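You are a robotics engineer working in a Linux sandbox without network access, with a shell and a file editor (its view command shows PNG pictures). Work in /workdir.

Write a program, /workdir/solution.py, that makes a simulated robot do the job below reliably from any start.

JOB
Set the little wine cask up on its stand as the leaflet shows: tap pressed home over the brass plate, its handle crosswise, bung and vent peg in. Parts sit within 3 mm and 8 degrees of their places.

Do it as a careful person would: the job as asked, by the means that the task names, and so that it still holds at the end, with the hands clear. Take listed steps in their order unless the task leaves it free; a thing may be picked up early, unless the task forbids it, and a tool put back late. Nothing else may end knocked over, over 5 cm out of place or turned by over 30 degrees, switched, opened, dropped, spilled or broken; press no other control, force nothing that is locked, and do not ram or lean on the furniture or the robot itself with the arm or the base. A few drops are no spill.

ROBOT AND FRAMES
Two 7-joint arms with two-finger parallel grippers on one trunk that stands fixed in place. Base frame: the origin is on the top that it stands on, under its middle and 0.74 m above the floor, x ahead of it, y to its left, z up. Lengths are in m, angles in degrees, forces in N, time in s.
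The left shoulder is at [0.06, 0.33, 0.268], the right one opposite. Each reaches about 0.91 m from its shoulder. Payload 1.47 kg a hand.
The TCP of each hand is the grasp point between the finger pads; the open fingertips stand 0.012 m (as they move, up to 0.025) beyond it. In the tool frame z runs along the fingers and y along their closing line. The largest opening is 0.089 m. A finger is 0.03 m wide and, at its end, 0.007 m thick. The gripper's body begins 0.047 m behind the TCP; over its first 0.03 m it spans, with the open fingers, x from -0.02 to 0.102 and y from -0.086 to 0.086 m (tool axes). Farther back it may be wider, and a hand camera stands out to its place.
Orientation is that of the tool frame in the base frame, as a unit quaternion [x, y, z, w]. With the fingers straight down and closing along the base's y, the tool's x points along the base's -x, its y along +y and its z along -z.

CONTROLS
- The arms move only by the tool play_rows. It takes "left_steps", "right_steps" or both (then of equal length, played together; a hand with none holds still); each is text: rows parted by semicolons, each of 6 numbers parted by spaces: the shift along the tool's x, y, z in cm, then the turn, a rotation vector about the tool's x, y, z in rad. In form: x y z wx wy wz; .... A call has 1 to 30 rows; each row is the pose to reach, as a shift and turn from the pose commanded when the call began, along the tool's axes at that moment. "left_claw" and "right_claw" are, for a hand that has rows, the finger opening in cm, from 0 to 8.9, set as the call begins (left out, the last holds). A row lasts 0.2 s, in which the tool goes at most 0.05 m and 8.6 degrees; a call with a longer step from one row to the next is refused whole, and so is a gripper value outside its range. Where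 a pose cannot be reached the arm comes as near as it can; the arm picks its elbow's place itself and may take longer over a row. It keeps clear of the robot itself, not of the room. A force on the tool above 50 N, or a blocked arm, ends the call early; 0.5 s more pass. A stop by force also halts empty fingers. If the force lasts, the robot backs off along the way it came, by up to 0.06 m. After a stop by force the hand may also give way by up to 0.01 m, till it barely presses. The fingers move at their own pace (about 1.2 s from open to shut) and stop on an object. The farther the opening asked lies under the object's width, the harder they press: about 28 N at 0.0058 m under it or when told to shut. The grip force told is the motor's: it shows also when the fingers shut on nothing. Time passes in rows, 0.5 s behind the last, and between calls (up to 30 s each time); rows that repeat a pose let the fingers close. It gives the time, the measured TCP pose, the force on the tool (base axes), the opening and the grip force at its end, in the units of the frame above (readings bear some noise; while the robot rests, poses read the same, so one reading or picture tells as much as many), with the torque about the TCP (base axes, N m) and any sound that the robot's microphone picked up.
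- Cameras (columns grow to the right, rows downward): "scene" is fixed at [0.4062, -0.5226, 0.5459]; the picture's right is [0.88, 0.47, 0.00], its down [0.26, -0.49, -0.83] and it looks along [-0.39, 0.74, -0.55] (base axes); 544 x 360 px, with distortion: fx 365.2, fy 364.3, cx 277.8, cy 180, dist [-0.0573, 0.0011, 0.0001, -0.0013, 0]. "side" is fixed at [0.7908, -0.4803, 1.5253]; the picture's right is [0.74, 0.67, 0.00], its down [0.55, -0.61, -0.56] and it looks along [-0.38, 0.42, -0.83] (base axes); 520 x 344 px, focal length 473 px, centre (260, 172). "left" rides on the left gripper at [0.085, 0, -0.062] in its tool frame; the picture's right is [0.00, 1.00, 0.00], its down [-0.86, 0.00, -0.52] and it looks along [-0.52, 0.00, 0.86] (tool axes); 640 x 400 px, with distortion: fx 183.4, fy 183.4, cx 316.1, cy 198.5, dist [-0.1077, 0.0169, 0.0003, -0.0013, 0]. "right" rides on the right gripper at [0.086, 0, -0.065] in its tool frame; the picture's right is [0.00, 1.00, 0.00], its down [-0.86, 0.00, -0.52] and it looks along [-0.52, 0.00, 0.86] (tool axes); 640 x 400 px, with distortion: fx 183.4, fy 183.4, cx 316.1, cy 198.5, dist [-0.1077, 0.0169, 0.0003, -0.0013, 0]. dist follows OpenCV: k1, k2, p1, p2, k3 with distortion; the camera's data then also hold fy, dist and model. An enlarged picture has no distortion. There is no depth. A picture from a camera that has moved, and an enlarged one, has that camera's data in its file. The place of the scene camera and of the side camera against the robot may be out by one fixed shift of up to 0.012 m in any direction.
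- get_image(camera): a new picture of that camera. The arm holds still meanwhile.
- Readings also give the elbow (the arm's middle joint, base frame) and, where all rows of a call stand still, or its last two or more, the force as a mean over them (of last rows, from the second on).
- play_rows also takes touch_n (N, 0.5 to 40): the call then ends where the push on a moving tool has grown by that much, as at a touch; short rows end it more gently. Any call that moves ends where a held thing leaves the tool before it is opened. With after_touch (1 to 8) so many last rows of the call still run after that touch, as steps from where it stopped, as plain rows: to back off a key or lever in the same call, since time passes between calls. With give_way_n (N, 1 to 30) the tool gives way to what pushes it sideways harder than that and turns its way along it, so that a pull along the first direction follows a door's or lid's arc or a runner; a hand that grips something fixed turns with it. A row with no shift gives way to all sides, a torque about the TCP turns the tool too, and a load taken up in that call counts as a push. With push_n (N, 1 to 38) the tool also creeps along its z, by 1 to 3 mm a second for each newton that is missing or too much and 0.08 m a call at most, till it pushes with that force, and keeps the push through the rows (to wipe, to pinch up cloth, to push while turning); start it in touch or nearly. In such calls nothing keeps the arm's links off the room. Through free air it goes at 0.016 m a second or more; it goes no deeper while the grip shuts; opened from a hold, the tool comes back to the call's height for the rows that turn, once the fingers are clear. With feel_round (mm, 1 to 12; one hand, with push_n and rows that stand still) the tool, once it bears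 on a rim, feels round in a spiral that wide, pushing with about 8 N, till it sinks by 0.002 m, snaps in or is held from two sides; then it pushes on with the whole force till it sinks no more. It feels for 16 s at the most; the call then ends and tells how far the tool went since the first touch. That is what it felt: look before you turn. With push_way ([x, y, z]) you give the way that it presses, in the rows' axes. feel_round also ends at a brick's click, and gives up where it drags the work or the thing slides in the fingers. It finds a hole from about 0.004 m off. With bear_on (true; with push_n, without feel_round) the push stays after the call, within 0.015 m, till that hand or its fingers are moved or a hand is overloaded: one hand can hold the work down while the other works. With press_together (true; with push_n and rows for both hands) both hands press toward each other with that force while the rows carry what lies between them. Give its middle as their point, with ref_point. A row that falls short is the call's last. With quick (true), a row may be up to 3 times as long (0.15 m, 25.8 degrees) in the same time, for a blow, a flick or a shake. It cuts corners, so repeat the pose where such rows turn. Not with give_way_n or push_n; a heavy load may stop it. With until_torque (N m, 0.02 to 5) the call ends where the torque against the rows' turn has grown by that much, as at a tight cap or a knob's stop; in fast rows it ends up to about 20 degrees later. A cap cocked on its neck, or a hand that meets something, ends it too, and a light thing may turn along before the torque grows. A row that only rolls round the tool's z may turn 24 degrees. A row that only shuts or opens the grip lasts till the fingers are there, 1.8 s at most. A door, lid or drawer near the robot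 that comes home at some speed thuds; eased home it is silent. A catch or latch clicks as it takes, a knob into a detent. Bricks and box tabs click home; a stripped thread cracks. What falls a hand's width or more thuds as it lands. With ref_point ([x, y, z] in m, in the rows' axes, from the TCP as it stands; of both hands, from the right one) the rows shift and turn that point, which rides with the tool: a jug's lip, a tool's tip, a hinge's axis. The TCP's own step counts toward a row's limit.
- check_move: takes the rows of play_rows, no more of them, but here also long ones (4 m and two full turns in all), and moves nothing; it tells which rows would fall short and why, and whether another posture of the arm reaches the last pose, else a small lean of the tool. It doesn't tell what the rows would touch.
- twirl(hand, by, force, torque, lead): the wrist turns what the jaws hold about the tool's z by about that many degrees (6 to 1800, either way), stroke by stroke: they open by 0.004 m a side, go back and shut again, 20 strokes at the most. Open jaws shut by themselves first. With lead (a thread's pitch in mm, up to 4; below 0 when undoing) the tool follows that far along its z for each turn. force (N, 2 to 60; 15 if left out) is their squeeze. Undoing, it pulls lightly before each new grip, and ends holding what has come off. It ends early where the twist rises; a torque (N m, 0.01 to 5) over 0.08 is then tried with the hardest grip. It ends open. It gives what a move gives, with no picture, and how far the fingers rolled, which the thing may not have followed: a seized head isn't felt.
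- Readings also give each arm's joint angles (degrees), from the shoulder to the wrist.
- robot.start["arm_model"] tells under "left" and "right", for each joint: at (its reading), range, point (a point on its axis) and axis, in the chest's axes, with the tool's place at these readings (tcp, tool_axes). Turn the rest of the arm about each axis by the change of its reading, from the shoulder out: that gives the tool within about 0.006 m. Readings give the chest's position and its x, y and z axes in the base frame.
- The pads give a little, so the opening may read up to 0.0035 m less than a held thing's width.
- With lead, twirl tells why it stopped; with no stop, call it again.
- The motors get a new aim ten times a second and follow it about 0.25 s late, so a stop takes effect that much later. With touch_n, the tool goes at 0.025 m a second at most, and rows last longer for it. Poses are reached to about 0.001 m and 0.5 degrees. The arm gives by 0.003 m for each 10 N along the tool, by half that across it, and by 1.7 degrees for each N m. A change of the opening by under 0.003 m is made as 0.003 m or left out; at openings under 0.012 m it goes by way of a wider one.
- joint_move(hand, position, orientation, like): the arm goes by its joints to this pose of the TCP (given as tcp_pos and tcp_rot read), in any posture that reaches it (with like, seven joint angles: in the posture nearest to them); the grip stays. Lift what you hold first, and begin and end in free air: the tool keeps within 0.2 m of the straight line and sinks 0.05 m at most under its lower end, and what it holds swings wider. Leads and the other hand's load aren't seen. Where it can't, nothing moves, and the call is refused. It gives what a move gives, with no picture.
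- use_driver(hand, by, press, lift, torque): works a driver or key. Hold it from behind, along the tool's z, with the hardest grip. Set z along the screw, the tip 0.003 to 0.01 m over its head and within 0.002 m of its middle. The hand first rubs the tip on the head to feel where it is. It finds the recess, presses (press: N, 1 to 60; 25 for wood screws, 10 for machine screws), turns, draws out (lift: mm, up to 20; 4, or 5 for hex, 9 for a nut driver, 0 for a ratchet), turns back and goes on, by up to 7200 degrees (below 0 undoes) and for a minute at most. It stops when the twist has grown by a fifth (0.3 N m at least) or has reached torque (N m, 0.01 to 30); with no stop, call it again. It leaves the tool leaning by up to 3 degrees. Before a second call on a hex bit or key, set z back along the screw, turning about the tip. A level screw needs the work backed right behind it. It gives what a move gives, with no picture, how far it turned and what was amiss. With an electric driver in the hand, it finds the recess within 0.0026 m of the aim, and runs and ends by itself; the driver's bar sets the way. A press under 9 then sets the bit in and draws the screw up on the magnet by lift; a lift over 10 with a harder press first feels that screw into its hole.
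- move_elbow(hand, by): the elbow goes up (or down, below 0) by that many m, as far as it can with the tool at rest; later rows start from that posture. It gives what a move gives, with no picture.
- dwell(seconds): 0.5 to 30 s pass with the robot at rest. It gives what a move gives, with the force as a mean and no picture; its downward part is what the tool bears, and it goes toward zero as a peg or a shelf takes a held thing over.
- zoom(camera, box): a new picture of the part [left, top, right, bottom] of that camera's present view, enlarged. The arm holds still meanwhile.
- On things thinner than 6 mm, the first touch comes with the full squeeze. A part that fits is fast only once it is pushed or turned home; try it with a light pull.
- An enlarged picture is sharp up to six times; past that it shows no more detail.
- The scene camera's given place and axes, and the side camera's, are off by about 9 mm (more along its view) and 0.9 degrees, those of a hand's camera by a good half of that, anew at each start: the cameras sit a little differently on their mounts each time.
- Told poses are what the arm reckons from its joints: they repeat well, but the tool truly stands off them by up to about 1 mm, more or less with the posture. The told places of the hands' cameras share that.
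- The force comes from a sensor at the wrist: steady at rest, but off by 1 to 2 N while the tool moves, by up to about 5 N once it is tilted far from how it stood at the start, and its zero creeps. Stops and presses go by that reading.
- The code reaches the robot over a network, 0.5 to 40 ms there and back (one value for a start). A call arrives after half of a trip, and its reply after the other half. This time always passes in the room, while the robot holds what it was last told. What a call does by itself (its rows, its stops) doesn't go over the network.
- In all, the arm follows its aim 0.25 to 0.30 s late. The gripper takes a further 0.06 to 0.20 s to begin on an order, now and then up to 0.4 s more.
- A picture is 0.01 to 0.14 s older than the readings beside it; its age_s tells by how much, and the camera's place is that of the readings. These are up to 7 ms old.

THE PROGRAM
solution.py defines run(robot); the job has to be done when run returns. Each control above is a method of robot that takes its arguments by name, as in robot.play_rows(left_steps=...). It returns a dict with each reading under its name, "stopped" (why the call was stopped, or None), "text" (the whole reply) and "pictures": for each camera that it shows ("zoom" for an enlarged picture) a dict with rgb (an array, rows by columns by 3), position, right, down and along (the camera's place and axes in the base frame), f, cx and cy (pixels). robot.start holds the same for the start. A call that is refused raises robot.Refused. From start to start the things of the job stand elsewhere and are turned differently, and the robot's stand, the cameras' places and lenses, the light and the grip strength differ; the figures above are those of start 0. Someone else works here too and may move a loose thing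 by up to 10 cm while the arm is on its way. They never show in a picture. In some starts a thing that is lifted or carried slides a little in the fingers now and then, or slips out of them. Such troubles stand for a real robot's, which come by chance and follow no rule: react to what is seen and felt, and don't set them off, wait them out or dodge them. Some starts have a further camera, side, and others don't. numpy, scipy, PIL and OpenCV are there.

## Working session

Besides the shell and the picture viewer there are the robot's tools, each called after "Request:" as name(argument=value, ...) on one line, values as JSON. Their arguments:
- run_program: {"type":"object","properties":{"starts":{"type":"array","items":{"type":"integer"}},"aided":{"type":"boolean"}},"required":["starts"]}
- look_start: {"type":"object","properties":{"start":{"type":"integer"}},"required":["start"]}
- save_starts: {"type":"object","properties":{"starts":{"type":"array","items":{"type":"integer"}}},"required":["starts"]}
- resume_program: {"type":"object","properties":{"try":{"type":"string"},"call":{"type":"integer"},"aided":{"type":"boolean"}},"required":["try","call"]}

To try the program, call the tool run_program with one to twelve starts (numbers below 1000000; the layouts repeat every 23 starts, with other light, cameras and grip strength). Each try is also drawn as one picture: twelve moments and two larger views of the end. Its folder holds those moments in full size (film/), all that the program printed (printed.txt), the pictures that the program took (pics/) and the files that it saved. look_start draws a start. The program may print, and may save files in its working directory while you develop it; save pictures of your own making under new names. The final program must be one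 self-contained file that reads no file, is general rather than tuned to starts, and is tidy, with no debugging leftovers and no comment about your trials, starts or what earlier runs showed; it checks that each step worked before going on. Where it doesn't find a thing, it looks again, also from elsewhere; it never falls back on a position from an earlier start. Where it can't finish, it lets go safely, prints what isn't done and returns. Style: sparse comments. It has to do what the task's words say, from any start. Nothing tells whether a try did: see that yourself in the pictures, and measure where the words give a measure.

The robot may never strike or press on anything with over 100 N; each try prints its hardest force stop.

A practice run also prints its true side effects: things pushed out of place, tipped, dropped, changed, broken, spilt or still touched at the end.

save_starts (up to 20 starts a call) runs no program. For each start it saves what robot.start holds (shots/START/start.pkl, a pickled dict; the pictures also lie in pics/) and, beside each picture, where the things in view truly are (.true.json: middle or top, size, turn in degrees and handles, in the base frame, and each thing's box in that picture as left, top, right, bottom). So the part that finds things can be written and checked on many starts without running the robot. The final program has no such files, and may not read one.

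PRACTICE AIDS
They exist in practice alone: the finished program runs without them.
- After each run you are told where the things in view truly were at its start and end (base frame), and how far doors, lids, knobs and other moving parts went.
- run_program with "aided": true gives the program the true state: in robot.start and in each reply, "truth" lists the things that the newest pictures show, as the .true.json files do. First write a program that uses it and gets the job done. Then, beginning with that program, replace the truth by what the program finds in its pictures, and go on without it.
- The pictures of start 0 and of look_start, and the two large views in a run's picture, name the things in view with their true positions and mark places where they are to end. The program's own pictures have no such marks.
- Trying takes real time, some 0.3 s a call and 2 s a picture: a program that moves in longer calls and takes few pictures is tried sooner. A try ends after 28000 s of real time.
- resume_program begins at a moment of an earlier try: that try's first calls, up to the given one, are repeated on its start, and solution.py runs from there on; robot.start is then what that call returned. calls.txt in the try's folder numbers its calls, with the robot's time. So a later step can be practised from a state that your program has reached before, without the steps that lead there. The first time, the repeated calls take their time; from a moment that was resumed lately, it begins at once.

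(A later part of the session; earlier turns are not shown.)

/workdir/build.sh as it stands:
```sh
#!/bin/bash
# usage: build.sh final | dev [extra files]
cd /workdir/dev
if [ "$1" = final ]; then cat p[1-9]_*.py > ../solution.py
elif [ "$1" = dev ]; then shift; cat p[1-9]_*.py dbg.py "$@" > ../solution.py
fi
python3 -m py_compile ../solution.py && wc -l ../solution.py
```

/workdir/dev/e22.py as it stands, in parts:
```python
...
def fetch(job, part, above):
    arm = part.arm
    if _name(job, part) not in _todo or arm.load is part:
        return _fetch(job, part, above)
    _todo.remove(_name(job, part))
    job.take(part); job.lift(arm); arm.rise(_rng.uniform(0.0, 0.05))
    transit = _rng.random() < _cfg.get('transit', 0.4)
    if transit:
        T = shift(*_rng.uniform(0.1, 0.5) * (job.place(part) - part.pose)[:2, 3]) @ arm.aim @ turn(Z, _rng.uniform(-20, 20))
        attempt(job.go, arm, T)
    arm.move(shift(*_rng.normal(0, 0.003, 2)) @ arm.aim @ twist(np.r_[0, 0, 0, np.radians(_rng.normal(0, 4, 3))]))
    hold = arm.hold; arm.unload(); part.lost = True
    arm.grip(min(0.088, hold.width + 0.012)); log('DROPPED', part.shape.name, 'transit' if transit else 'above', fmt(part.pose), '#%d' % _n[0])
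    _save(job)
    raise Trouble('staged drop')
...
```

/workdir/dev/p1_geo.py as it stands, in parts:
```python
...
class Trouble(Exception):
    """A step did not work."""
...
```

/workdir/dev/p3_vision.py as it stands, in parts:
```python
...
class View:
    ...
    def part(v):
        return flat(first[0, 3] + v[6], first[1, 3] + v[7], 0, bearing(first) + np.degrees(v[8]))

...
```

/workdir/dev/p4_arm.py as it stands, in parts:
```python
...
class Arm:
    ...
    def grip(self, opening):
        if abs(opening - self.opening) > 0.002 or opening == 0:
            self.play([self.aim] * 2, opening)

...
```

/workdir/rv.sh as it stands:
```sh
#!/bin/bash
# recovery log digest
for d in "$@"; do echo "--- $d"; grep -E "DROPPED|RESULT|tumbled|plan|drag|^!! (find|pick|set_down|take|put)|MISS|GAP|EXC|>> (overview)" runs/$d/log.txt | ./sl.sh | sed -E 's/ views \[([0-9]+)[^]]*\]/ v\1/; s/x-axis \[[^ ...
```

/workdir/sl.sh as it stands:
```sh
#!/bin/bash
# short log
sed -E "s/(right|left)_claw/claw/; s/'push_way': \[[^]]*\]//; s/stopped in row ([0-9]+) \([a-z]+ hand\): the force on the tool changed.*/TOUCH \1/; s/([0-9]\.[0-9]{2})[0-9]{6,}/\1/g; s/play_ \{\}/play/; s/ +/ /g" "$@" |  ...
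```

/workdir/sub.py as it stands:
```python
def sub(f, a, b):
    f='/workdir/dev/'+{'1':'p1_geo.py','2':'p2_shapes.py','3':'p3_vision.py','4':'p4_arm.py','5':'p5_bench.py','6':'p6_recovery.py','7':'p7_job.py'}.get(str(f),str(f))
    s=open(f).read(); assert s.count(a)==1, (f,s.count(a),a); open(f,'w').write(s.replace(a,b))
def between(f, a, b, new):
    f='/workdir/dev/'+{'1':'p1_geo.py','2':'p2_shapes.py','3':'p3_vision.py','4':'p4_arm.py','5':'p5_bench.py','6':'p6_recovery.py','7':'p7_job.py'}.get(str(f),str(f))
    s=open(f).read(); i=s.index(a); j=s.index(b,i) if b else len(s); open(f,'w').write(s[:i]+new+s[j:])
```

```bash
cd /workdir; ./rv.sh 035_start9 035_start12 035_start16 | cut -c1-140 | head -120
```

```text
--- 035_start9
 MISS v037 rack (187 -119 0 -90 0) m44 moved [0 -11 0 -0 -0 -0] fit23
>> overview #56
>> overview #159
DROPPED bung above (227 476 76 91 2) #273
 tumbled bung v283 spot [227 476 17] r 34 -> (215 508 18 -151 7) m22 7.0s
>> overview #291
 tumbled bung v307 spot [127 480 0 ] r 34 -> (124 480 12 -38 179) m82 6.8s
 tumbled bung v319 spot [124 479 -0] r 18 -> (124 480 12 -38 179) m84 5.7s
 plan left part (124 480 12 -5 179) tool (134 479 41 174 125) w 16 station (284 560 21 150 90) tool (256 552 30 -165 145) 22.3s
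 EXC #349 left joint_move (165 498 240 -175 140) REFUSED
 tumbled bung v375 spot [283 560 0 ] r 34 -> (282 561 12 144 89) m91 6.7s
 tumbled bung v387 spot [282 561 -0] r 18 -> (282 561 12 103 89) m89 6.4s
 plan left part (282 561 12 -166 89) tool (301 566 31 13 155) w 26 station (225 475 24 75 0) tool (229 493 44 -104 115) 11.3s
 MISS v413 bung (282 557 14 -166 89) m14 moved [1 3 -0 -0 -0 0] fit221
!! pick_up the bung is no longer where it was
RESULT fail bung calls 273-413 the bung is no longer where it was
 tumbled bung v422 spot [282 561 0 ] r 34 -> (255 542 9 -88 61) m25 6.7s
>> overview #430
 tumbled bung v446 spot [349 565 0 ] r 34 -> (362 568 14 112 66) m63 6.7s
 tumbled bung v458 spot [362 568 3] r 18 -> (363 569 11 115 65) m92 6.4s
 plan left part (363 569 11 24 65) tool (377 575 27 24 179) w 26 station (224 476 24 150 0) tool (230 472 45 150 114) 5.9s
 tumbled bung v513 spot [225 476 17] r 34 -> (214 488 31 -98 89) m88 7.3s
 tumbled bung v525 spot [215 488 18] r 18 -> (215 488 31 -98 90) m92 5.9s
 plan left part (215 488 31 -8 90) tool (195 491 48 171 154) w 26 station (225 476 24 165 0) tool (242 472 43 165 114) 13.4s
 EXC #558 left joint_move (218 482 240 -175 136) REFUSED
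 tumbled bung v587 spot [225 476 17] r 34 -> (225 476 17 65 2) m87 6.3s
 tumbled bung v599 spot [225 476 4] r 18 -> (225 476 18 -9 0) m91 5.2s
RESULT ok bung calls 413-610
DROPPED vent peg above (227 520 82 92 9) #670
 tumbled vent peg v679 spot [227 520 17] r 36 -> (209 550 20 -85 9) m40 5.9s
>> overview #687
 tumbled vent peg v703 spot [308 517 0 ] r 36 -> (323 518 7 -81 88) m80 6.5s
 tumbled vent peg v715 spot [322 518 1 ] r 18 -> (323 518 5 -81 87) m82 4.7s
 plan left part (323 518 5 8 87) tool (304 515 26 -171 177) w 13 station (264 135 176 23 0) tool (282 143 196 -131 90) 2.6s
 EXC #743 left joint_move (294 330 238 -169 135) the vent peg left the fingers stopped (left hand): the held thing left the tool; the comman
!! set_down the vent peg left the fingers
RESULT fail vent peg calls 670-743 the vent peg left the fingers
RESULT fail vent peg calls 743-744 the left hand was stopped on its way
 tumbled vent peg v755 spot [305 319 0 ] r 36 -> (306 319 214 68 62) m00 5.7s
>> overview #763
 tumbled vent peg v779 spot [135 300 0 ] r 36 -> (126 288 6 -56 88) m70 5.5s
 tumbled vent peg v795 spot [126 287 0 ] r 18 -> (126 289 6 -57 87) m74 5.0s
 no more plans 16.3s
>> drag vent peg #803
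!! drag the vent peg lies out of reach
RESULT fail vent peg calls 744-803 the vent peg lies out of reach
--- 035_start12
>> overview #50
 EXC #138 right play_rows (59 150 222 0 179) the cask left the fingers stopped in row 4 (right hand): the held thing left the tool; the comm
 tumbled cask v143 spot [ 59 150 0 ] r 74 -> (59 130 60 90 7) m90 31.9s
 tumbled cask v156 spot [ 60 131 7] r 29 -> (59 130 59 90 7) m90 25.0s
RESULT ok cask calls 138-169
>> overview #192
DROPPED bung above (223 480 83 86 3) #308
 tumbled bung v317 spot [223 480 17] r 34 -> (216 511 11 179 57) m32 6.7s
>> overview #325
 tumbled bung v341 spot [228 476 0 ] r 34 -> (260 504 7 -89 94) m27 6.7s
 tumbled bung v353 spot [226 422 0 ] r 34 -> (260 408 13 89 74) m24 6.7s
 tumbled bung v365 spot [226 370 0 ] r 34 -> (228 354 28 3 61) m32 6.5s
 tumbled bung v377 spot [194 352 0 ] r 34 -> (221 336 9 -0 86) m43 6.4s
 tumbled bung v393 spot [39 55 0 ] r 34 -> (14 33 34 158 117) m36 6.9s
 tumbled bung v406 spot [206 674 0 ] r 34 -> (201 712 10 90 90) m29 6.8s
 tumbled bung v418 spot [202 594 0 ] r 34 -> (201 585 31 90 88) m31 6.9s
!! find the bung has fallen and was not found
RESULT fail bung calls 308-426 the bung has fallen and was not found
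--- 035_start16
>> overview #47
>> overview #155
DROPPED bung above (179 476 79 92 6) #282
 tumbled bung v292 spot [179 476 18] r 34 -> (183 481 35 89 84) m42 7.0s
>> overview #300
 tumbled bung v316 spot [ 76 583 0 ] r 34 -> (74 586 12 -92 179) m82 6.6s
 tumbled bung v328 spot [ 73 586 0] r 18 -> (74 586 11 148 179) m86 5.9s
 plan left part (74 586 11 78 179) tool (76 596 40 -101 124) w 16 station (235 580 21 150 90) tool (208 572 30 -165 145) 15.9s
 EXC #360 left joint_move (103 584 175 -111 158) the bung left the fingers stopped (left hand): the held thing left the tool; the commanded 
!! set_down the bung left the fingers
RESULT fail bung calls 282-360 the bung left the fingers
 tumbled bung v369 spot [104 592 0 ] r 34 -> (130 607 28 90 76) m37 6.5s
>> overview #377
 tumbled bung v393 spot [193 738 0 ] r 34 -> (192 749 12 -145 179) m88 6.9s
 tumbled bung v410 spot [192 749 0] r 18 -> (192 749 12 -2 179) m86 6.2s
 plan left part (192 749 12 -66 179) tool (196 740 29 113 125) w 26 station (235 520 21 135 90) tool (218 520 30 -180 145) 22.3s
 tumbled bung v469 spot [234 519 0 ] r 34 -> (231 517 11 94 65) m94 8.2s
 tumbled bung v481 spot [230 517 -0] r 18 -> (231 517 11 94 65) m93 6.6s
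 plan left part (231 517 11 -177 65) tool (244 518 32 2 179) w 26 station (175 475 24 75 0) tool (178 488 45 -104 114) 5.2s
 tumbled bung v532 spot [174 476 18] r 34 -> (174 478 24 -170 21) m90 6.6s
 tumbled bung v544 spot [174 478 9 ] r 18 -> (173 478 24 -170 21) m90 6.1s
RESULT ok bung calls 360-555
DROPPED vent peg transit (180 403 82 71 3) #613
 EXC #631 left joint_move (180 402 239 71 176) REFUSED
 tumbled vent peg v635 spot [180 403 18] r 36 -> (180 402 33 -161 0) m88 5.6s
 tumbled vent peg v647 spot [180 402 18] r 18 -> (180 402 33 -161 0) m80 5.0s
RESULT ok vent peg calls 613-658
```

```bash
cd /workdir && grep -H "left the fingers" runs/0*/printed.txt | sed 's/runs\///; s/\/printed.txt//' | awk -F: '{print $1, $2, $3}' | column -t | cut -c1-110 | sed 's/  */ /g'; ls -d runs/0* | wc -l
```

```text
103bash: column: command not found
```

```bash
cd /workdir && grep -n -B12 -A6 "EXC #743" runs/035_start9/log.txt | ./sl.sh | cut -c1-200; grep -n -B8 -A3 "EXC #360" runs/035_start16/log.txt | ./sl.sh | cut -c1-200
```

```text
788- see v732 bung (265.1 135.7 155.8 | yaw 83.70 tilt 0.15) m 0.92 moved [0.66 -0.81 -0.67 | 0.02 -0.09 -0.00] fit423
789- #733 t=1307.2 l play (283.2 143.3 240.0 | yaw -170.54 tilt 90.00) F [-1.4 0.9 -2. ] M [-0.14 0.27 0.2 ] op 20.4/0N 
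790- #734 t=1309.0 l joint {} (293.7 329.7 239.9 | yaw -169.86 tilt 136.01) F [-1.4 0.3 -1.9] M [-0.22 -0.07 0.16] op 20.4/0N [ 89. -63. -77. 123. 164. -80. 46.]
791- #735 t=1310.8 l joint {} (304.4 517.2 240.1 | yaw -171.85 tilt 177.82) F [-0.4 0.1 0.5] M [-0.01 -0.07 0.02] op 20.4/0N [ 60. -21. -80. 117. 157. -70. -2.]
792- #736 t=1313.1 l play (304.0 515.5 66.7 | yaw -171.85 tilt 177.70) F [-0.3 0.1 0.4] M [-0.01 -0.05 0.02] op 20.4/0N 
793- see v737 vent peg (323.4 518.9 6.0 | yaw 8.04 tilt 87.95) m 0.87 moved [0.43 0.43 -0.33 | 0.13 -0.36 -0.00] fit424
794- #738 t=1313.9 l play (304.7 515.6 47.4 | yaw -171.85 tilt 177.81) F [-0.3 0.3 0.8] M [-0.04 -0.06 0.02] op 20.4/0N 
795- #739 t=1315.3 l play_ {'touch_n': 5} (304.2 515.7 27.4 | yaw -171.85 tilt 177.81) F [-0.3 0.4 0.5] M [-0.05 -0.05 0.02] op 20.4/0N 
796- #740 t=1316.6 l play_ {'claw': 0} (304.2 515.7 27.4 | yaw -171.85 tilt 177.81) F [-0.3 0.4 0.5] M [-0.05 -0.05 0.02] op 12.9/28N 
797- #741 t=1319.0 l play_ {'touch_n': 15} (304.3 516.2 52.6 | yaw -171.85 tilt 177.81) F [-0.3 0.3 0.3] M [-0.04 -0.04 0.01] op 12.9/29N 
798->> set_down #741
799- #742 t=1322.3 l play (304.7 516.2 238.9 | yaw -171.85 tilt 177.93) F [-0.4 0.3 0.5] M [-0.04 -0.07 0.01] op 12.9/28N 
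800: EXC #743 left joint_move (294.3 330.0 238.6 | yaw -169.57 tilt 135.84) the vent peg left the fingers | stopped (left hand): the held thing left the tool; the commanded pose is now the measured on
801-!! set_down the vent peg left the fingers
802-!! set_up the vent peg left the fingers
803-RESULT fail vent peg calls 670-743 the vent peg left the fingers
804->> set_up vent peg #743
805->> centre_cask #743
806- #744 t=1325.4 l joint {} (294.3 330.0 238.6 | yaw -169.57 tilt 135.84) F [-1.4 0.4 -1.8] M [-0.24 -0.08 0.17] op 0.0/22N stopped (left hand): the held thing left the tool; the commanded pose is n
394- see v354 bung (73.8 586.7 11.9 | yaw 78.64 tilt 179.86) m 0.94 moved [0.01 -0.16 0.05 | 0.09 0.06 -0.00] fit175
395- #355 t=563.7 l play (75.8 596.7 60.5 | yaw -101.11 tilt 125.14) F [ 0.4 -1.1 -1.6] M [-0.18 0.09 -0.03] op 23.6/0N 
396- #356 t=565.3 l play_ {'touch_n': 5} (75.7 596.5 40.1 | yaw -101.26 tilt 124.97) F [ 0.5 -1.2 -1.1] M [-0.12 0.08 -0.04] op 23.6/0N 
397- #357 t=566.7 l play_ {'claw': 0} (75.6 596.6 40.1 | yaw -101.26 tilt 124.97) F [ 0.5 -1.3 -1. ] M [-0.11 0.09 -0.06] op 16.0/28N 
398- #358 t=569.0 l play_ {'touch_n': 15} (75.6 596.6 65.6 | yaw -101.26 tilt 124.97) F [ 0.6 -1.3 -1.4] M [-0.15 0.09 -0.07] op 16.0/28N 
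399->> set_down #358
400- #359 t=570.8 l play (75.7 595.5 162.1 | yaw -101.36 tilt 125.15) F [ 0.7 -1.4 -1.3] M [-0.14 0.11 -0.08] op 16.0/28N 
401- text: h, approached as far as the arm can: row 6 (row 6: joint 3, 5, 6 at its end (1 is at the shoulder); short by 0.02 m and 0.0 degrees) / right_tcp_pos: [0.3303, -0.1493, 0.2496] / right_tcp_r
402: EXC #360 left joint_move (103.9 584.8 175.0 | yaw -111.24 tilt 158.82) the bung left the fingers | stopped (left hand): the held thing left the tool; the commanded pose is now the measured one sn
403-!! set_down the bung left the fingers
404-!! set_up the bung left the fingers
405-RESULT fail bung calls 282-360 the bung left the fingers
```

```bash
cd /workdir && grep -H "left the fingers" runs/0*/printed.txt | sed 's/runs\///; s/\/printed.txt//; s/ left the fingers//' | awk -F: '{printf "%s%s; ", $1, $3}'; echo; grep -A4 "#744 t" runs/035_start9/log.txt | cut -c1-400; grep -c . runs/035_start9/calls.txt; sed -n 742,746p runs/035_start9/calls.txt | cut -c1-300
```

```text
020_start1 the saddle; 021_start3 the rail; 022_start17 the saddle; 022_start22 the cask; 025_start31 the rail; 025_start31 the vent peg; 031_start106 the saddle; 031_start107 the tap; 032_start10 the cask; 032_start10 the tap; 032_start10 the tap; 032_start6 the handle; 033_start4 the rail; 033_start6 the cask; 033_start6 the tap; 033_start6; 033_start6 the tap; 034_start1 the rail; 035_start12 the cask; 035_start16 the bung; 035_start9 the vent peg; 
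   #744 t=1325.4 l joint {} (294.3 330.0 238.6 | yaw -169.57 tilt 135.84) F [-1.4  0.4 -1.8] M [-0.24 -0.08  0.17] op 0.0/22N stopped (left hand): the held thing left the tool; the commanded pose is now the measured one [ 88. -63. -77. 123. 163. -79.  46.]
!! centre_cask the left hand was stopped on its way
== after centre_cask  #744 saddle [0.78 -0.76 -0.90 | 0.04 0.35 -0.09] saddle [-0.26 -1.37 -0.47 | 0.07 0.13 -0.00] rail [-0.47 0.53 -0.84 | -0.48 0.64 0.03] cask [0.07 -0.28 -0.16 | -0.18 -0.60 -0.44] tap [-0.05 0.10 0.38 | 0.29 -0.10 0.19] handle [0.22 0.04 -0.52 | -0.04 0.13 0.26] bung [1.54 -0.62 -0.36 | -0.14 0.30 0.00]
!! set_up the left hand was stopped on its way
RESULT fail vent peg calls 743-744 the left hand was stopped on its way
803
742 1322.3 s play_rows
743 1324.8 s joint_move
744 1325.4 s joint_move
745 1328.5 s joint_move
746 1330.7 s joint_move
```

```bash
cd /workdir && python3 - <<'E'
import sys; sys.path.insert(0,'/workdir')
from sub import *
sub(4,'''            part.lost = True
            raise Trouble(f"the {part.shape.name} left the fingers")''','''            part.lost = True
            self.grip(self.hold.opening)
            raise Trouble(f"the {part.shape.name} left the fingers")''')
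E
cat dev/p3_vision.py
```

```text
BINS = 8


def edge_maps(image, contrast=5.0):
    """For each edge direction, a map from 0 to 1 of how clearly a sharp edge runs through each pixel."""
    gx = cv2.Sobel(image, cv2.CV_32F, 1, 0, ksize=1)
    gy = cv2.Sobel(image, cv2.CV_32F, 0, 1, ksize=1)
    maps = []
    for a in np.arange(BINS) * np.pi / BINS:
        c, s = np.cos(a), np.sin(a)
        along, beside = np.zeros((2, 9, 9), np.float32)
        for t in range(-3, 4):
            along[round(4 + t * c), round(4 - t * s)] += 1 / 7
        for t in (-4, 4):
            beside[round(4 + t * s), round(4 + t * c)] = 0.4
        g = cv2.filter2D(cv2.addWeighted(gx, c, gy, s, 0), -1, along)
        g = np.sqrt(cv2.transform(g * g, np.ones((1, 3), np.float32)))
        maps.append(np.maximum(0, g - cv2.filter2D(g, -1, beside)))
    maps = np.array(maps)
    maps *= maps >= 0.75 * maps.max(0)
    return maps / (maps + contrast)


def edge_bin(normals):
    return np.round(np.arctan2(normals[:, 1], normals[:, 0]) * BINS / np.pi).astype(int) % BINS


class View:
    """A picture with its camera; mount is the correction of the camera's told pose."""

    def __init__(self, picture, mount, tool=None, opening=0.0):
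        self.image = cv2.GaussianBlur(np.asarray(picture["rgb"], np.float32), (0, 0), 0.8)
        self.size = np.array(self.image.shape[1::-1])
        self.focal = np.array([picture["f"], picture.get("fy", picture["f"])])
        self.centre = np.array([picture["cx"], picture["cy"]]) - 0.5
        self.dist = np.array(picture.get("dist", np.zeros(5)), float)
        self.told = frame(picture["position"], [picture[k] for k in ("right", "down", "along")])
        self.mount, self.tool, self.opening = mount, tool, opening
        self.hand = [] if tool is None else [(make_gripper(opening), tool)]
        self._maps = None

    @property
    def pose(self):
        return self.told @ self.mount

    @property
    def maps(self):
        if self._maps is None:
            self._maps = edge_maps(self.image)
        return self._maps

    def pixels(self, C):
        """Pixels of points given in the camera's frame; far off the picture where it can't see them."""
        xy = C[..., :2] / np.maximum(C[..., 2:], 1e-3)
        x, y = xy[..., 0], xy[..., 1]
        r = np.minimum(x * x + y * y, 7.0)
        k1, k2, p1, p2 = self.dist[:4]
        bent = xy * (1 + k1 * r + k2 * r * r)[..., None]
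        bent += np.stack([2 * p1 * x * y + p2 * (r + 2 * x * x), p1 * (r + 2 * y * y) + 2 * p2 * x * y], -1)
        return np.where(C[..., 2:] > 0.01, np.clip(bent * self.focal + self.centre, -9999, 9999), -9999)

    def project(self, points):
        return self.pixels(apply(inv(self.pose), points))

    def inside(self, uv):
        return ((uv > 5) & (uv < self.size - 6)).all(-1)

    def sample(self, uv):
        uv = uv.astype(np.float32)
        return cv2.remap(self.image, uv[..., 0], uv[..., 1], cv2.INTER_LINEAR, borderMode=cv2.BORDER_REPLICATE)

    def sees(self, points, others=()):
        ok = self.inside(self.project(points))
        for shape, T in list(others) + self.hand:
            back = inv(T)
            ok[ok] = ~shape.hides(apply(back, self.pose[:3, 3]), apply(back, points[ok]), 0.3 * MM)
        return ok

    def trace(self, shape, T, others=()):
        """The visible edge points of a part: pixels, edge normals, and pixel motion for twists of the part."""
        eye = apply(inv(T), self.pose[:3, 3])
        P, D = shape.edges(eye)
        ok = self.sees(apply(T, P), others)
        ok[ok] = ~shape.hides(eye, P[ok], -0.15 * MM)
        ok &= norm(np.cross(unit(P - eye), D), axis=1) > 0.2
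        M = inv(self.pose) @ T
        P, D, R = P[ok], D[ok], M[:3, :3]
        C = apply(M, P)
        uv = self.pixels(C)
        rate = np.stack([(self.pixels(C + 1e-6 * e) - uv) / 1e-6 for e in (X, Y, Z)], -1)
        tangent = unit(np.einsum("nij,nj->ni", rate, D @ R.T))
        return uv, tangent[:, ::-1] * (-1, 1), np.concatenate([rate @ R, np.cross(P[:, None], rate @ R)], 2)

    def nearest_edges(self, uv, normals, reach):
        """Offset along each normal to the likeliest edge within about reach pixels, and its strength from 0 to 1."""
        steps = np.arange(-reach - 5, reach + 5.1, 0.5)
        lines = uv[:, None] + steps[:, None] * normals[:, None]
        tangents = (normals[:, ::-1] * (-1, 1))[:, None]
        profile = np.mean([self.sample(lines + t * tangents) for t in (-3, -1.5, 0, 1.5, 3)], 0)
        slope = norm(profile[:, 4:] - profile[:, :-4], axis=2)
        sharp = np.maximum(0, slope[:, 7:-7] - 0.8 * np.minimum(slope[:, :-14], slope[:, 14:]))
        slope, steps = slope[:, 6:-6], steps[9:-9]
        peak = (slope[:, 1:-1] >= slope[:, :-2]) & (slope[:, 1:-1] >= slope[:, 2:])
        strength = peak * sharp / (sharp + 5.0)
        i, k = np.arange(len(uv)), (strength * np.exp(-0.5 * (steps / reach) ** 2)).argmax(1)
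        a, b, c = slope[i, k], slope[i, k + 1], slope[i, k + 2]
        return steps[k] + 0.25 * np.clip((a - c) / np.minimum(a - 2 * b + c, -1e-6), -1, 1), strength[i, k]


def scan(views, shape, T, sigma, others):
    """The best match on a grid over the pose's three least certain freedoms."""
    traces = [(view, *view.trace(shape, T, others)) for view in views]
    traces = [t for t in traces if len(t[1])]
    if not traces:
        return T
    motion = np.sqrt(np.mean(np.concatenate([t[3] for t in traces]) ** 2, (0, 1)) * 2) * sigma
    free = [k for k in np.argsort(-motion)[:3] if motion[k] > 0.8]
    if not free:
        return T
    step = max(1.5, (np.prod(5 * motion[free]) / 12000) ** (1 / len(free)))
    axes = [np.arange(-n, n + 1) * step / m for m in motion[free] for n in [int(2.5 * m / step + 0.5)]]
    grid = np.stack(np.meshgrid(*axes), -1).reshape(-1, len(free))
    score, count = np.zeros(len(grid)), 0
    for view, uv, normals, rate in traces:
        some = slice(None, None, 1 + len(uv) // 350)
        width = 2 * int(step / 2 + 0.3) + 1
        maps = np.array([cv2.blur(cv2.dilate(m, np.ones((width, width))), (3, 3)) for m in view.maps])
        moved = uv[some] + np.tensordot(grid * sigma[free], rate[some][:, :, free], (1, 2))
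        at = np.clip(moved + 0.5, 0, view.size - 1).astype(np.int32)
        score += maps[edge_bin(normals[some]), at[..., 1], at[..., 0]].sum(1)
        count += at.shape[1]
    v = np.zeros(6)
    v[free] = grid[np.argmax(score / count - 0.004 * (grid ** 2).sum(1))] * sigma[free]
    return T @ twist(v)


def refine(views, shape, T, prior, sigma, others, reaches=(5, 4, 3, 2, 2)):
    """Robust least squares on the offsets of the edges."""
    for reach in reaches:
        rows = [np.zeros((0, 8))]
        for view in views:
            uv, normals, rate = view.trace(shape, T, others)
            if len(uv):
                rows.append(np.column_stack([*view.nearest_edges(uv, normals, reach),
                                             np.einsum("ni,nij->nj", normals, rate) * sigma]))
        rows = np.vstack(rows)
        offset, strength, J = rows[:, 0], rows[:, 1], rows[:, 2:]
        sofar = np.divide(untwist(inv(prior) @ T), sigma, out=np.zeros(6), where=sigma > 0)
        v = np.zeros(6)
        for width in (1.0, 0.6, 0.4, 0.4):
            w = 0.5 * strength ** 2 / (1 + ((offset - J @ v) / (width * reach)) ** 2) ** 2
            v = np.linalg.solve(J.T @ (J * w[:, None]) + np.eye(6), J.T @ (w * offset) - sofar)
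        T = T @ twist(v * sigma)
    return T


def edge_hits(views, shape, T, others):
    """From 0 to 1 for each visible edge point: how well it lies on an edge; and how far it faces the part's x and y."""
    hits, weights = [np.zeros(0)], [np.zeros((0, 2))]
    for view in views:
        uv, normals, rate = view.trace(shape, T, others)
        if len(uv):
            offset, strength = view.nearest_edges(uv, normals, 2)
            hits.append(np.minimum(1, strength / 0.6) * np.exp(-0.5 * (offset / 1.2) ** 2))
            weights.append(unit(np.einsum("ni,nij->nj", normals, rate[:, :, :3]))[:, :2] ** 2)
    return np.concatenate(hits), np.concatenate(weights)


def match(views, shape, T, others=()):
    """From 0 to 1: how well the part's visible edges lie on edges in the pictures, also those that run crosswise."""
    hits, weights = edge_hits(views, shape, T, others)
    overall = hits.sum() / max(len(hits), 30)
    return (overall + min((hits @ weights + 2 * overall) / (weights.sum(0) + 2))) / 2


def support(views, shape, T, others=()):
    """Like match, but summed, so that a pose gains nothing by hiding edges."""
    return (edge_hits(views, shape, T, others)[0] - 0.4).sum()


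def fit(views, shape, T, sigma, others=()):
    """Pose of a part near T, and its match."""
    found = refine(views, shape, scan(views, shape, T, sigma, others), T, sigma, others)
    return found, match(views, shape, found, others)


def plan_grid(centre, half, cell, z):
    ticks = np.arange(-half, half + 1) * cell
    return np.stack(np.broadcast_arrays(centre[0] + ticks, centre[1] + ticks[:, None], z), -1)


def peaks(score, count, spacing):
    """Rows and columns of the highest values, no two within spacing of each other."""
    score = score.copy()
    for _ in range(count):
        j, i = np.unravel_index(score.argmax(), score.shape)
        yield j, i
        score[max(0, j - spacing):j + spacing + 1, max(0, i - spacing):i + spacing + 1] = -np.inf


def candidates(views, shape, rests, centre, radius, period, others, count):
    """Likely poses of a part, count for each way it may rest, from plan views at its edges' heights; best first."""
    extent = max(norm(apply(rest, shape.corners)[:, :2], axis=1).max() for rest in rests)
    cell = min(1.25 * MM, norm(shape.corners, axis=1).max() / 40)
    margin, half, layer = int(extent / cell) + 2, int(radius / cell), 5 * cell
    spots = plan_grid(centre, half, cell, 0)[::2, ::2]

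    @cache
    def windows(level):
        total = 0
        for view in views:
            uv = view.project(plan_grid(centre, half + margin, cell, level * layer))
            found = edge_maps(view.sample(uv), shape.contrast) * view.inside(uv).astype(np.float32)
            near = [cv2.blur(cv2.dilate(m, np.ones((3, 3))), (3, 3)) for m in found]
            total += np.array([m - 0.7 * cv2.blur(m, (15, 15)) for m in near])
        return sliding_window_view(total, (2 * half + 1,) * 2, (1, 2))[..., ::2, ::2]

    found = []
    for rest in rests:
        eye = apply(inv(rest), Z)
        P, D = shape.edges(eye)
        ok = np.flatnonzero(~shape.hides(eye, P, -0.15 * MM) & (abs(D @ rest[2, :3]) < 0.8))
        weight, ok = np.sqrt(len(ok)), ok[::1 + len(ok) // 160]
        P, D = apply(rest, P[ok]), D[ok] @ rest[:3, :3].T
        levels, yaws, scores = np.round(P[:, 2] / layer), np.arange(0, period, min(15, 250 / margin)), []
        for yaw in yaws:
            R = turn(Z, yaw)[:2, :2]
            i, j = np.round(P[:, :2] @ R.T / cell).astype(int).T + margin
            bins = edge_bin((D[:, :2] @ R.T)[:, ::-1] * (-1, 1))
            scores.append(sum(windows(level)[bins[k], j[k], i[k]].sum(0)
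                              for level in np.unique(levels) for k in [levels == level]))
        score, best = np.max(scores, 0) / len(ok), np.argmax(scores, 0)
        score[clearance(spots + Z * apply(rest, shape.core)[2], others) < 3 * MM] = -1
        found += [(weight * score[j, i], flat(*spots[j, i], yaws[best[j, i]]) @ rest)
                  for j, i in peaks(score, count, margin // 3)]
    return [T for _, T in sorted(found, key=lambda f: -f[0])]


def resting(shape, T):
    """The part, turned by T, on the bench with its middle over the origin."""
    return shift(*-apply(T, shape.middle)[:2], -apply(T, shape.corners)[:, 2].min()) @ T


def leanings(shape, period):
    """The part on the bench, tilted every way; of tilts that look alike, only one."""
    for pitch in range(0, 181, 15):
        count = max(1, round(np.sin(np.radians(pitch)) * period / 15))
        for yaw in np.arange(count) * period / count:
            yield resting(shape, turn(X, pitch) @ turn(Z, yaw))


def tumbled(views, shape, period, spot, radius, others, guesses):
    """Pose of a part that lies anyhow near spot, on something about as high, or as one of the guesses; its match."""
    rests = [raised(T, max(spot[2], 0.014) + dz) for T in leanings(shape, period) for dz in (-0.013, 0.003)]
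    sigma = spread(3, 3, 3, 6, 6, 4)
    found = [refine(views, shape, T, T, sigma, others, (12, 8, 5, 4, 3))
             for T in guesses + candidates(views, shape, rests, spot, radius, 360, others, 1)[:60]]
    for scale, count in ((1, 8), (0.5, 4), (0.3, 1)):
        found = sorted(found, key=lambda T: -support(views, shape, T, others))[:count]
        found = [fit(views, shape, T, sigma * scale, others)[0] for T in found]
    return found[0], np.mean([fit([view], shape, found[0], sigma * 0.1, others)[1] for view in views])


def changes(before, after, size, others):
    """Spots on the bench where a thing of about that size shows in the later picture alone, each after its score."""
    cell = 2 * MM
    grid = plan_grid(after.tool[:2, 3] - (0.03, 0), 125, cell, 0.022)
    old, new = (norm(np.gradient(np.log(view.sample(view.project(grid)) + 20), axis=(0, 1)), axis=(0, 3))
                for view in (before, after))
    seen = after.sees(grid.reshape(-1, 3), others).reshape(new.shape).astype(np.float32)
    fresh = np.clip(new - 1.3 * cv2.dilate(old, np.ones((3, 3))) - 0.01, 0, 0.05) * cv2.erode(seen, np.ones((5, 5)))
    score = cv2.GaussianBlur(fresh, (0, 0), size / 3 / cell)
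    return [(score[j, i], grid[j, i] * (1, 1, 0)) for j, i in peaks(score, 8, int((0.015 + size / 2) / cell))]


def camera_mount(sightings, shape):
    """Mount correction that reconciles (view, fitted pose) pairs of one part on the bench; the part's pose, the misfit."""
    marks = shape.points[::8]
    seen = [apply(inv(view.pose) @ T, marks) for view, T in sightings]
    first = sightings[0][1]

    def part(v):
        return flat(first[0, 3] + v[6], first[1, 3] + v[7], 0, bearing(first) + np.degrees(v[8]))

    def misfit(v):
        rows = []
        for (view, _), C in zip(sightings, seen):
            D = apply(inv(view.told @ twist(v[:6])) @ part(v), marks)
            rows.append((unit(D) - unit(C)) * norm(C, axis=1, keepdims=True) / MM)
        return np.r_[np.concatenate(rows).ravel(), v[:6] / spread(5, 5, 10, 0.5, 0.5, 0.5)]
    best = least_squares(misfit, np.zeros(9), x_scale=0.01)
    return twist(best.x[:6]), part(best.x), np.sqrt(3 * np.mean(best.fun[:-6] ** 2)) * MM
```

```bash
cd /workdir && ./build.sh dev && cp -r dev dev_bak_ctx10
```

```text
2009 ../solution.py
```

Request:
run_program(starts=[114,115,116,117,118,119,120,121,122,123,124,125])

```text
start 114: the program ran to its end; ended at 485 s after 363 calls; force stops 0; side effects: none; picture: runs/036_start114/film.png
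truly, at the start (base frame, m): cask stand base middle [0.254, 0.187, 0.01], turned 92.0 degrees; cask saddle middle [0.21, -0.12, 0.034], turned 90.0 degrees; cask saddle middle [0.14, -0.12, 0.034], turned 90.0 degrees; notched rail middle [0.299, -0.023, 0.01], turned 72.0 degrees; little wine cask middle [0.06, 0.15, 0.07], turned 180.0 degrees; tap handle middle [0.225, 0.42, 0.02], turned -180.0 degrees; wooden bung middle [0.225, 0.475, 0.018], turned 90.0 degrees; vent peg middle [0.225, 0.525, 0.019], turned 90.0 degrees; brass tap middle [0.225, 0.345, 0.022], turned -180.0 degrees
truly, at the end (base frame, m): cask stand base middle [0.254, 0.187, 0.01], turned 92.0 degrees; cask saddle middle [0.253, 0.203, 0.039], turned -178.0 degrees; cask saddle middle [0.256, 0.122, 0.039], turned -178.0 degrees; notched rail middle [0.254, 0.162, 0.037], turned 92.0 degrees; little wine cask middle [0.255, 0.162, 0.116], turned -178.0 degrees; tap handle middle [0.252, 0.258, 0.098], turned -178.0 degrees; wooden bung middle [0.255, 0.162, 0.155], turned 92.0 degrees; vent peg middle [0.255, 0.162, 0.168], turned 92.0 degrees; brass tap middle [0.252, 0.238, 0.075], turned -178.0 degrees

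start 115: the program ran to its end; ended at 491 s after 362 calls; force stops 0; side effects: none; picture: runs/036_start115/film.png
truly, at the start (base frame, m): cask stand base middle [0.208, 0.118, 0.01], turned 80.0 degrees; cask saddle middle [0.16, -0.12, 0.034], turned 90.0 degrees; cask saddle middle [0.09, -0.12, 0.034], turned 90.0 degrees; notched rail middle [0.278, -0.101, 0.01], turned 78.0 degrees; little wine cask middle [0.01, 0.15, 0.07], turned 180.0 degrees; tap handle middle [0.175, 0.42, 0.02], turned -180.0 degrees; wooden bung middle [0.175, 0.475, 0.018], turned 90.0 degrees; vent peg middle [0.175, 0.525, 0.019], turned 90.0 degrees; brass tap middle [0.175, 0.345, 0.022], turned -180.0 degrees
truly, at the end (base frame, m): cask stand base middle [0.208, 0.118, 0.01], turned 80.0 degrees; cask saddle middle [0.21, 0.133, 0.039], turned 170.0 degrees; cask saddle middle [0.196, 0.054, 0.039], turned 170.0 degrees; notched rail middle [0.202, 0.094, 0.037], turned 80.0 degrees; little wine cask middle [0.203, 0.094, 0.116], turned 170.0 degrees; tap handle middle [0.22, 0.188, 0.098], turned 170.0 degrees; wooden bung middle [0.203, 0.093, 0.155], turned 80.0 degrees; vent peg middle [0.203, 0.093, 0.168], turned 81.0 degrees; brass tap middle [0.216, 0.168, 0.075], turned 170.0 degrees

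start 116: the program ran to its end; ended at 509 s after 391 calls; force stops 0; side effects: none; picture: runs/036_start116/film.png
truly, at the start (base frame, m): cask stand base middle [0.199, 0.127, 0.01], turned 115.0 degrees; cask saddle middle [0.16, -0.12, 0.034], turned 90.0 degrees; cask saddle middle [0.09, -0.12, 0.034], turned 90.0 degrees; notched rail middle [0.242, -0.106, 0.01], turned 80.0 degrees; little wine cask middle [0.01, 0.15, 0.07], turned -180.0 degrees; tap handle middle [0.175, 0.42, 0.02], turned -180.0 degrees; wooden bung middle [0.175, 0.475, 0.018], turned 90.0 degrees; vent peg middle [0.175, 0.525, 0.019], turned 90.0 degrees; brass tap middle [0.175, 0.345, 0.022], turned -180.0 degrees
truly, at the end (base frame, m): cask stand base middle [0.229, 0.127, 0.01], turned 115.0 degrees; cask saddle middle [0.222, 0.141, 0.039], turned -155.0 degrees; cask saddle middle [0.256, 0.068, 0.039], turned -156.0 degrees; notched rail middle [0.239, 0.104, 0.037], turned 115.0 degrees; little wine cask middle [0.239, 0.105, 0.116], turned -155.0 degrees; tap handle middle [0.199, 0.192, 0.098], turned -155.0 degrees; wooden bung middle [0.239, 0.104, 0.155], turned 115.0 degrees; vent peg middle [0.24, 0.104, 0.169], turned 115.0 degrees; brass tap middle [0.207, 0.173, 0.075], turned -155.0 degrees

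start 117: the program ran to its end; ended at 509 s after 379 calls; force stops 0; side effects: none; picture: runs/036_start117/film.png
truly, at the start (base frame, m): cask stand base middle [0.239, 0.109, 0.01], turned 117.0 degrees; cask saddle middle [0.21, -0.12, 0.034], turned 90.0 degrees; cask saddle middle [0.14, -0.12, 0.034], turned 90.0 degrees; notched rail middle [0.262, -0.13, 0.01], turned 102.0 degrees; little wine cask middle [0.06, 0.15, 0.07], turned 180.0 degrees; tap handle middle [0.225, 0.42, 0.02], turned -180.0 degrees; wooden bung middle [0.225, 0.475, 0.018], turned 90.0 degrees; vent peg middle [0.225, 0.525, 0.019], turned 90.0 degrees; brass tap middle [0.225, 0.345, 0.022], turned -180.0 degrees
truly, at the end (base frame, m): cask stand base middle [0.239, 0.109, 0.01], turned 117.0 degrees; cask saddle middle [0.232, 0.123, 0.039], turned -154.0 degrees; cask saddle middle [0.269, 0.051, 0.039], turned -153.0 degrees; notched rail middle [0.25, 0.087, 0.037], turned 117.0 degrees; little wine cask middle [0.25, 0.087, 0.116], turned -153.0 degrees; tap handle middle [0.207, 0.172, 0.098], turned -153.0 degrees; wooden bung middle [0.25, 0.086, 0.155], turned 117.0 degrees; vent peg middle [0.25, 0.087, 0.169], turned 105.0 degrees; brass tap middle [0.216, 0.154, 0.075], turned -153.0 degrees

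start 118: the program ran to its end; ended at 502 s after 364 calls; force stops 0; side effects: none; picture: runs/036_start118/film.png
truly, at the start (base frame, m): cask stand base middle [0.241, 0.168, 0.01], turned 62.0 degrees; cask saddle middle [0.21, -0.12, 0.034], turned 90.0 degrees; cask saddle middle [0.14, -0.12, 0.034], turned 90.0 degrees; notched rail middle [0.262, -0.074, 0.01], turned 85.0 degrees; little wine cask middle [0.06, 0.15, 0.07], turned -180.0 degrees; tap handle middle [0.225, 0.42, 0.02], turned -180.0 degrees; wooden bung middle [0.225, 0.475, 0.018], turned 90.0 degrees; vent peg middle [0.225, 0.525, 0.019], turned 90.0 degrees; brass tap middle [0.225, 0.345, 0.022], turned -180.0 degrees
truly, at the end (base frame, m): cask stand base middle [0.241, 0.168, 0.01], turned 62.0 degrees; cask saddle middle [0.248, 0.182, 0.039], turned 152.0 degrees; cask saddle middle [0.211, 0.11, 0.039], turned 152.0 degrees; notched rail middle [0.23, 0.146, 0.037], turned 62.0 degrees; little wine cask middle [0.229, 0.146, 0.116], turned 152.0 degrees; tap handle middle [0.274, 0.231, 0.098], turned 152.0 degrees; wooden bung middle [0.23, 0.145, 0.155], turned 62.0 degrees; vent peg middle [0.23, 0.146, 0.169], turned 64.0 degrees; brass tap middle [0.265, 0.213, 0.075], turned 152.0 degrees

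start 119: the program ran to its end; ended at 482 s after 371 calls; force stops 0; side effects: none; picture: runs/036_start119/film.png
truly, at the start (base frame, m): cask stand base middle [0.174, 0.126, 0.01], turned 83.0 degrees; cask saddle middle [0.16, -0.12, 0.034], turned 90.0 degrees; cask saddle middle [0.09, -0.12, 0.034], turned 90.0 degrees; notched rail middle [0.221, -0.121, 0.01], turned 82.0 degrees; little wine cask middle [0.01, 0.15, 0.07], turned -180.0 degrees; tap handle middle [0.175, 0.42, 0.02], turned -180.0 degrees; wooden bung middle [0.175, 0.475, 0.018], turned 90.0 degrees; vent peg middle [0.175, 0.525, 0.019], turned 90.0 degrees; brass tap middle [0.175, 0.345, 0.022], turned -180.0 degrees
truly, at the end (base frame, m): cask stand base middle [0.174, 0.126, 0.01], turned 83.0 degrees; cask saddle middle [0.175, 0.141, 0.039], turned 173.0 degrees; cask saddle middle [0.166, 0.061, 0.039], turned 174.0 degrees; notched rail middle [0.171, 0.101, 0.037], turned 83.0 degrees; little wine cask middle [0.17, 0.101, 0.116], turned 173.0 degrees; tap handle middle [0.182, 0.196, 0.098], turned 173.0 degrees; wooden bung middle [0.171, 0.101, 0.155], turned 83.0 degrees; vent peg middle [0.171, 0.101, 0.168], turned 84.0 degrees; brass tap middle [0.179, 0.177, 0.075], turned 173.0 degrees

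start 120: the program ran to its end; ended at 637 s after 450 calls; force stops 0; side effects: none; picture: runs/036_start120/film.png
truly, at the start (base frame, m): cask stand base middle [0.228, 0.136, 0.01], turned 78.0 degrees; cask saddle middle [0.21, -0.12, 0.034], turned 90.0 degrees; cask saddle middle [0.14, -0.12, 0.034], turned 90.0 degrees; notched rail middle [0.335, -0.137, 0.01], turned 78.0 degrees; little wine cask middle [0.06, 0.15, 0.07], turned -180.0 degrees; tap handle middle [0.225, 0.42, 0.02], turned -180.0 degrees; wooden bung middle [0.225, 0.475, 0.018], turned 90.0 degrees; vent peg middle [0.225, 0.525, 0.019], turned 90.0 degrees; brass tap middle [0.225, 0.345, 0.022], turned -180.0 degrees
truly, at the end (base frame, m): cask stand base middle [0.229, 0.136, 0.01], turned 78.0 degrees; cask saddle middle [0.232, 0.151, 0.039], turned 168.0 degrees; cask saddle middle [0.215, 0.072, 0.039], turned 168.0 degrees; notched rail middle [0.223, 0.112, 0.037], turned 78.0 degrees; little wine cask middle [0.224, 0.111, 0.116], turned 168.0 degrees; tap handle middle [0.244, 0.206, 0.098], turned 168.0 degrees; wooden bung middle [0.224, 0.111, 0.155], turned 78.0 degrees; vent peg middle [0.224, 0.111, 0.168], turned 78.0 degrees; brass tap middle [0.239, 0.186, 0.075], turned 168.0 degrees
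rail in the saddles: the fingers did not close square on the rail
rail in the saddles: the rail does not sit right

start 121: the program ran to its end; ended at 576 s after 418 calls; force stops 0; side effects: none; picture: runs/036_start121/film.png
truly, at the start (base frame, m): cask stand base middle [0.22, 0.105, 0.01], turned 94.0 degrees; cask saddle middle [0.21, -0.12, 0.034], turned 90.0 degrees; cask saddle middle [0.14, -0.12, 0.034], turned 90.0 degrees; notched rail middle [0.297, -0.148, 0.01], turned 115.0 degrees; little wine cask middle [0.06, 0.15, 0.07], turned 180.0 degrees; tap handle middle [0.225, 0.42, 0.02], turned -180.0 degrees; wooden bung middle [0.225, 0.475, 0.018], turned 90.0 degrees; vent peg middle [0.225, 0.525, 0.019], turned 90.0 degrees; brass tap middle [0.225, 0.345, 0.022], turned -180.0 degrees
truly, at the end (base frame, m): cask stand base middle [0.217, 0.104, 0.01], turned 93.0 degrees; cask saddle middle [0.216, 0.119, 0.039], turned -177.0 degrees; cask saddle middle [0.22, 0.039, 0.039], turned -177.0 degrees; notched rail middle [0.218, 0.079, 0.037], turned 93.0 degrees; little wine cask middle [0.218, 0.078, 0.115], turned -177.0 degrees; tap handle middle [0.214, 0.174, 0.097], turned -177.0 degrees; wooden bung middle [0.219, 0.078, 0.155], turned 93.0 degrees; vent peg middle [0.219, 0.078, 0.168], turned 88.0 degrees; brass tap middle [0.214, 0.154, 0.074], turned -177.0 degrees
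rail in the saddles: the rail does not sit right
rail in the saddles: the rail does not sit right

start 122: the program ran to its end; ended at 501 s after 357 calls; force stops 0; side effects: none; picture: runs/036_start122/film.png
truly, at the start (base frame, m): cask stand base middle [0.222, 0.122, 0.01], turned 77.0 degrees; cask saddle middle [0.21, -0.12, 0.034], turned 90.0 degrees; cask saddle middle [0.14, -0.12, 0.034], turned 90.0 degrees; notched rail middle [0.297, -0.096, 0.01], turned 81.0 degrees; little wine cask middle [0.06, 0.15, 0.07], turned 180.0 degrees; tap handle middle [0.225, 0.42, 0.02], turned -180.0 degrees; wooden bung middle [0.225, 0.475, 0.018], turned 90.0 degrees; vent peg middle [0.225, 0.525, 0.019], turned 90.0 degrees; brass tap middle [0.225, 0.345, 0.022], turned -180.0 degrees
truly, at the end (base frame, m): cask stand base middle [0.223, 0.123, 0.01], turned 77.0 degrees; cask saddle middle [0.226, 0.138, 0.039], turned 167.0 degrees; cask saddle middle [0.208, 0.059, 0.039], turned 167.0 degrees; notched rail middle [0.217, 0.098, 0.037], turned 77.0 degrees; little wine cask middle [0.217, 0.098, 0.116], turned 167.0 degrees; tap handle middle [0.238, 0.192, 0.098], turned 168.0 degrees; wooden bung middle [0.218, 0.098, 0.155], turned 77.0 degrees; vent peg middle [0.217, 0.098, 0.168], turned 77.0 degrees; brass tap middle [0.234, 0.172, 0.075], turned 167.0 degrees

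start 123: the program ran to its end; ended at 520 s after 406 calls; force stops 0; side effects: none; picture: runs/036_start123/film.png
truly, at the start (base frame, m): cask stand base middle [0.184, 0.103, 0.01], turned 110.0 degrees; cask saddle middle [0.16, -0.12, 0.034], turned 90.0 degrees; cask saddle middle [0.09, -0.12, 0.034], turned 90.0 degrees; notched rail middle [0.224, -0.117, 0.01], turned 63.0 degrees; little wine cask middle [0.01, 0.15, 0.07], turned -180.0 degrees; tap handle middle [0.175, 0.42, 0.02], turned -180.0 degrees; wooden bung middle [0.175, 0.475, 0.018], turned 90.0 degrees; vent peg middle [0.175, 0.525, 0.019], turned 90.0 degrees; brass tap middle [0.175, 0.345, 0.022], turned -180.0 degrees
truly, at the end (base frame, m): cask stand base middle [0.212, 0.104, 0.01], turned 110.0 degrees; cask saddle middle [0.206, 0.119, 0.039], turned -160.0 degrees; cask saddle middle [0.235, 0.043, 0.039], turned -160.0 degrees; notched rail middle [0.22, 0.081, 0.037], turned 110.0 degrees; little wine cask middle [0.221, 0.081, 0.116], turned -159.0 degrees; tap handle middle [0.188, 0.171, 0.098], turned -159.0 degrees; wooden bung middle [0.221, 0.081, 0.155], turned 111.0 degrees; vent peg middle [0.221, 0.081, 0.169], turned 111.0 degrees; brass tap middle [0.193, 0.152, 0.075], turned -159.0 degrees

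start 124: the program ran to its end; ended at 494 s after 382 calls; force stops 0; side effects: none; picture: runs/036_start124/film.png
truly, at the start (base frame, m): cask stand base middle [0.267, 0.157, 0.01], turned 85.0 degrees; cask saddle middle [0.21, -0.12, 0.034], turned 90.0 degrees; cask saddle middle [0.14, -0.12, 0.034], turned 90.0 degrees; notched rail middle [0.293, -0.164, 0.01], turned 63.0 degrees; little wine cask middle [0.06, 0.15, 0.07], turned -180.0 degrees; tap handle middle [0.225, 0.42, 0.02], turned -180.0 degrees; wooden bung middle [0.225, 0.475, 0.018], turned 90.0 degrees; vent peg middle [0.225, 0.525, 0.019], turned 90.0 degrees; brass tap middle [0.225, 0.345, 0.022], turned -180.0 degrees
truly, at the end (base frame, m): cask stand base middle [0.267, 0.157, 0.01], turned 85.0 degrees; cask saddle middle [0.268, 0.172, 0.039], turned 174.0 degrees; cask saddle middle [0.26, 0.092, 0.039], turned 175.0 degrees; notched rail middle [0.264, 0.132, 0.037], turned 84.0 degrees; little wine cask middle [0.264, 0.131, 0.116], turned 175.0 degrees; tap handle middle [0.273, 0.227, 0.098], turned 175.0 degrees; wooden bung middle [0.265, 0.131, 0.155], turned 85.0 degrees; vent peg middle [0.265, 0.131, 0.169], turned 85.0 degrees; brass tap middle [0.271, 0.207, 0.075], turned 175.0 degrees

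start 125: the program ran to its end; ended at 462 s after 352 calls; force stops 0; side effects: none; picture: runs/036_start125/film.png
truly, at the start (base frame, m): cask stand base middle [0.262, 0.164, 0.01], turned 76.0 degrees; cask saddle middle [0.21, -0.12, 0.034], turned 90.0 degrees; cask saddle middle [0.14, -0.12, 0.034], turned 90.0 degrees; notched rail middle [0.277, -0.136, 0.01], turned 77.0 degrees; little wine cask middle [0.06, 0.15, 0.07], turned 180.0 degrees; tap handle middle [0.225, 0.42, 0.02], turned -180.0 degrees; wooden bung middle [0.225, 0.475, 0.018], turned 90.0 degrees; vent peg middle [0.225, 0.525, 0.019], turned 90.0 degrees; brass tap middle [0.225, 0.345, 0.022], turned -180.0 degrees
truly, at the end (base frame, m): cask stand base middle [0.262, 0.165, 0.01], turned 76.0 degrees; cask saddle middle [0.266, 0.179, 0.039], turned 166.0 degrees; cask saddle middle [0.246, 0.101, 0.039], turned 166.0 degrees; notched rail middle [0.256, 0.14, 0.037], turned 76.0 degrees; little wine cask middle [0.256, 0.141, 0.115], turned 166.0 degrees; tap handle middle [0.279, 0.235, 0.098], turned 166.0 degrees; wooden bung middle [0.257, 0.14, 0.155], turned 76.0 degrees; vent peg middle [0.256, 0.141, 0.168], turned 77.0 degrees; brass tap middle [0.275, 0.215, 0.075], turned 166.0 degrees
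```

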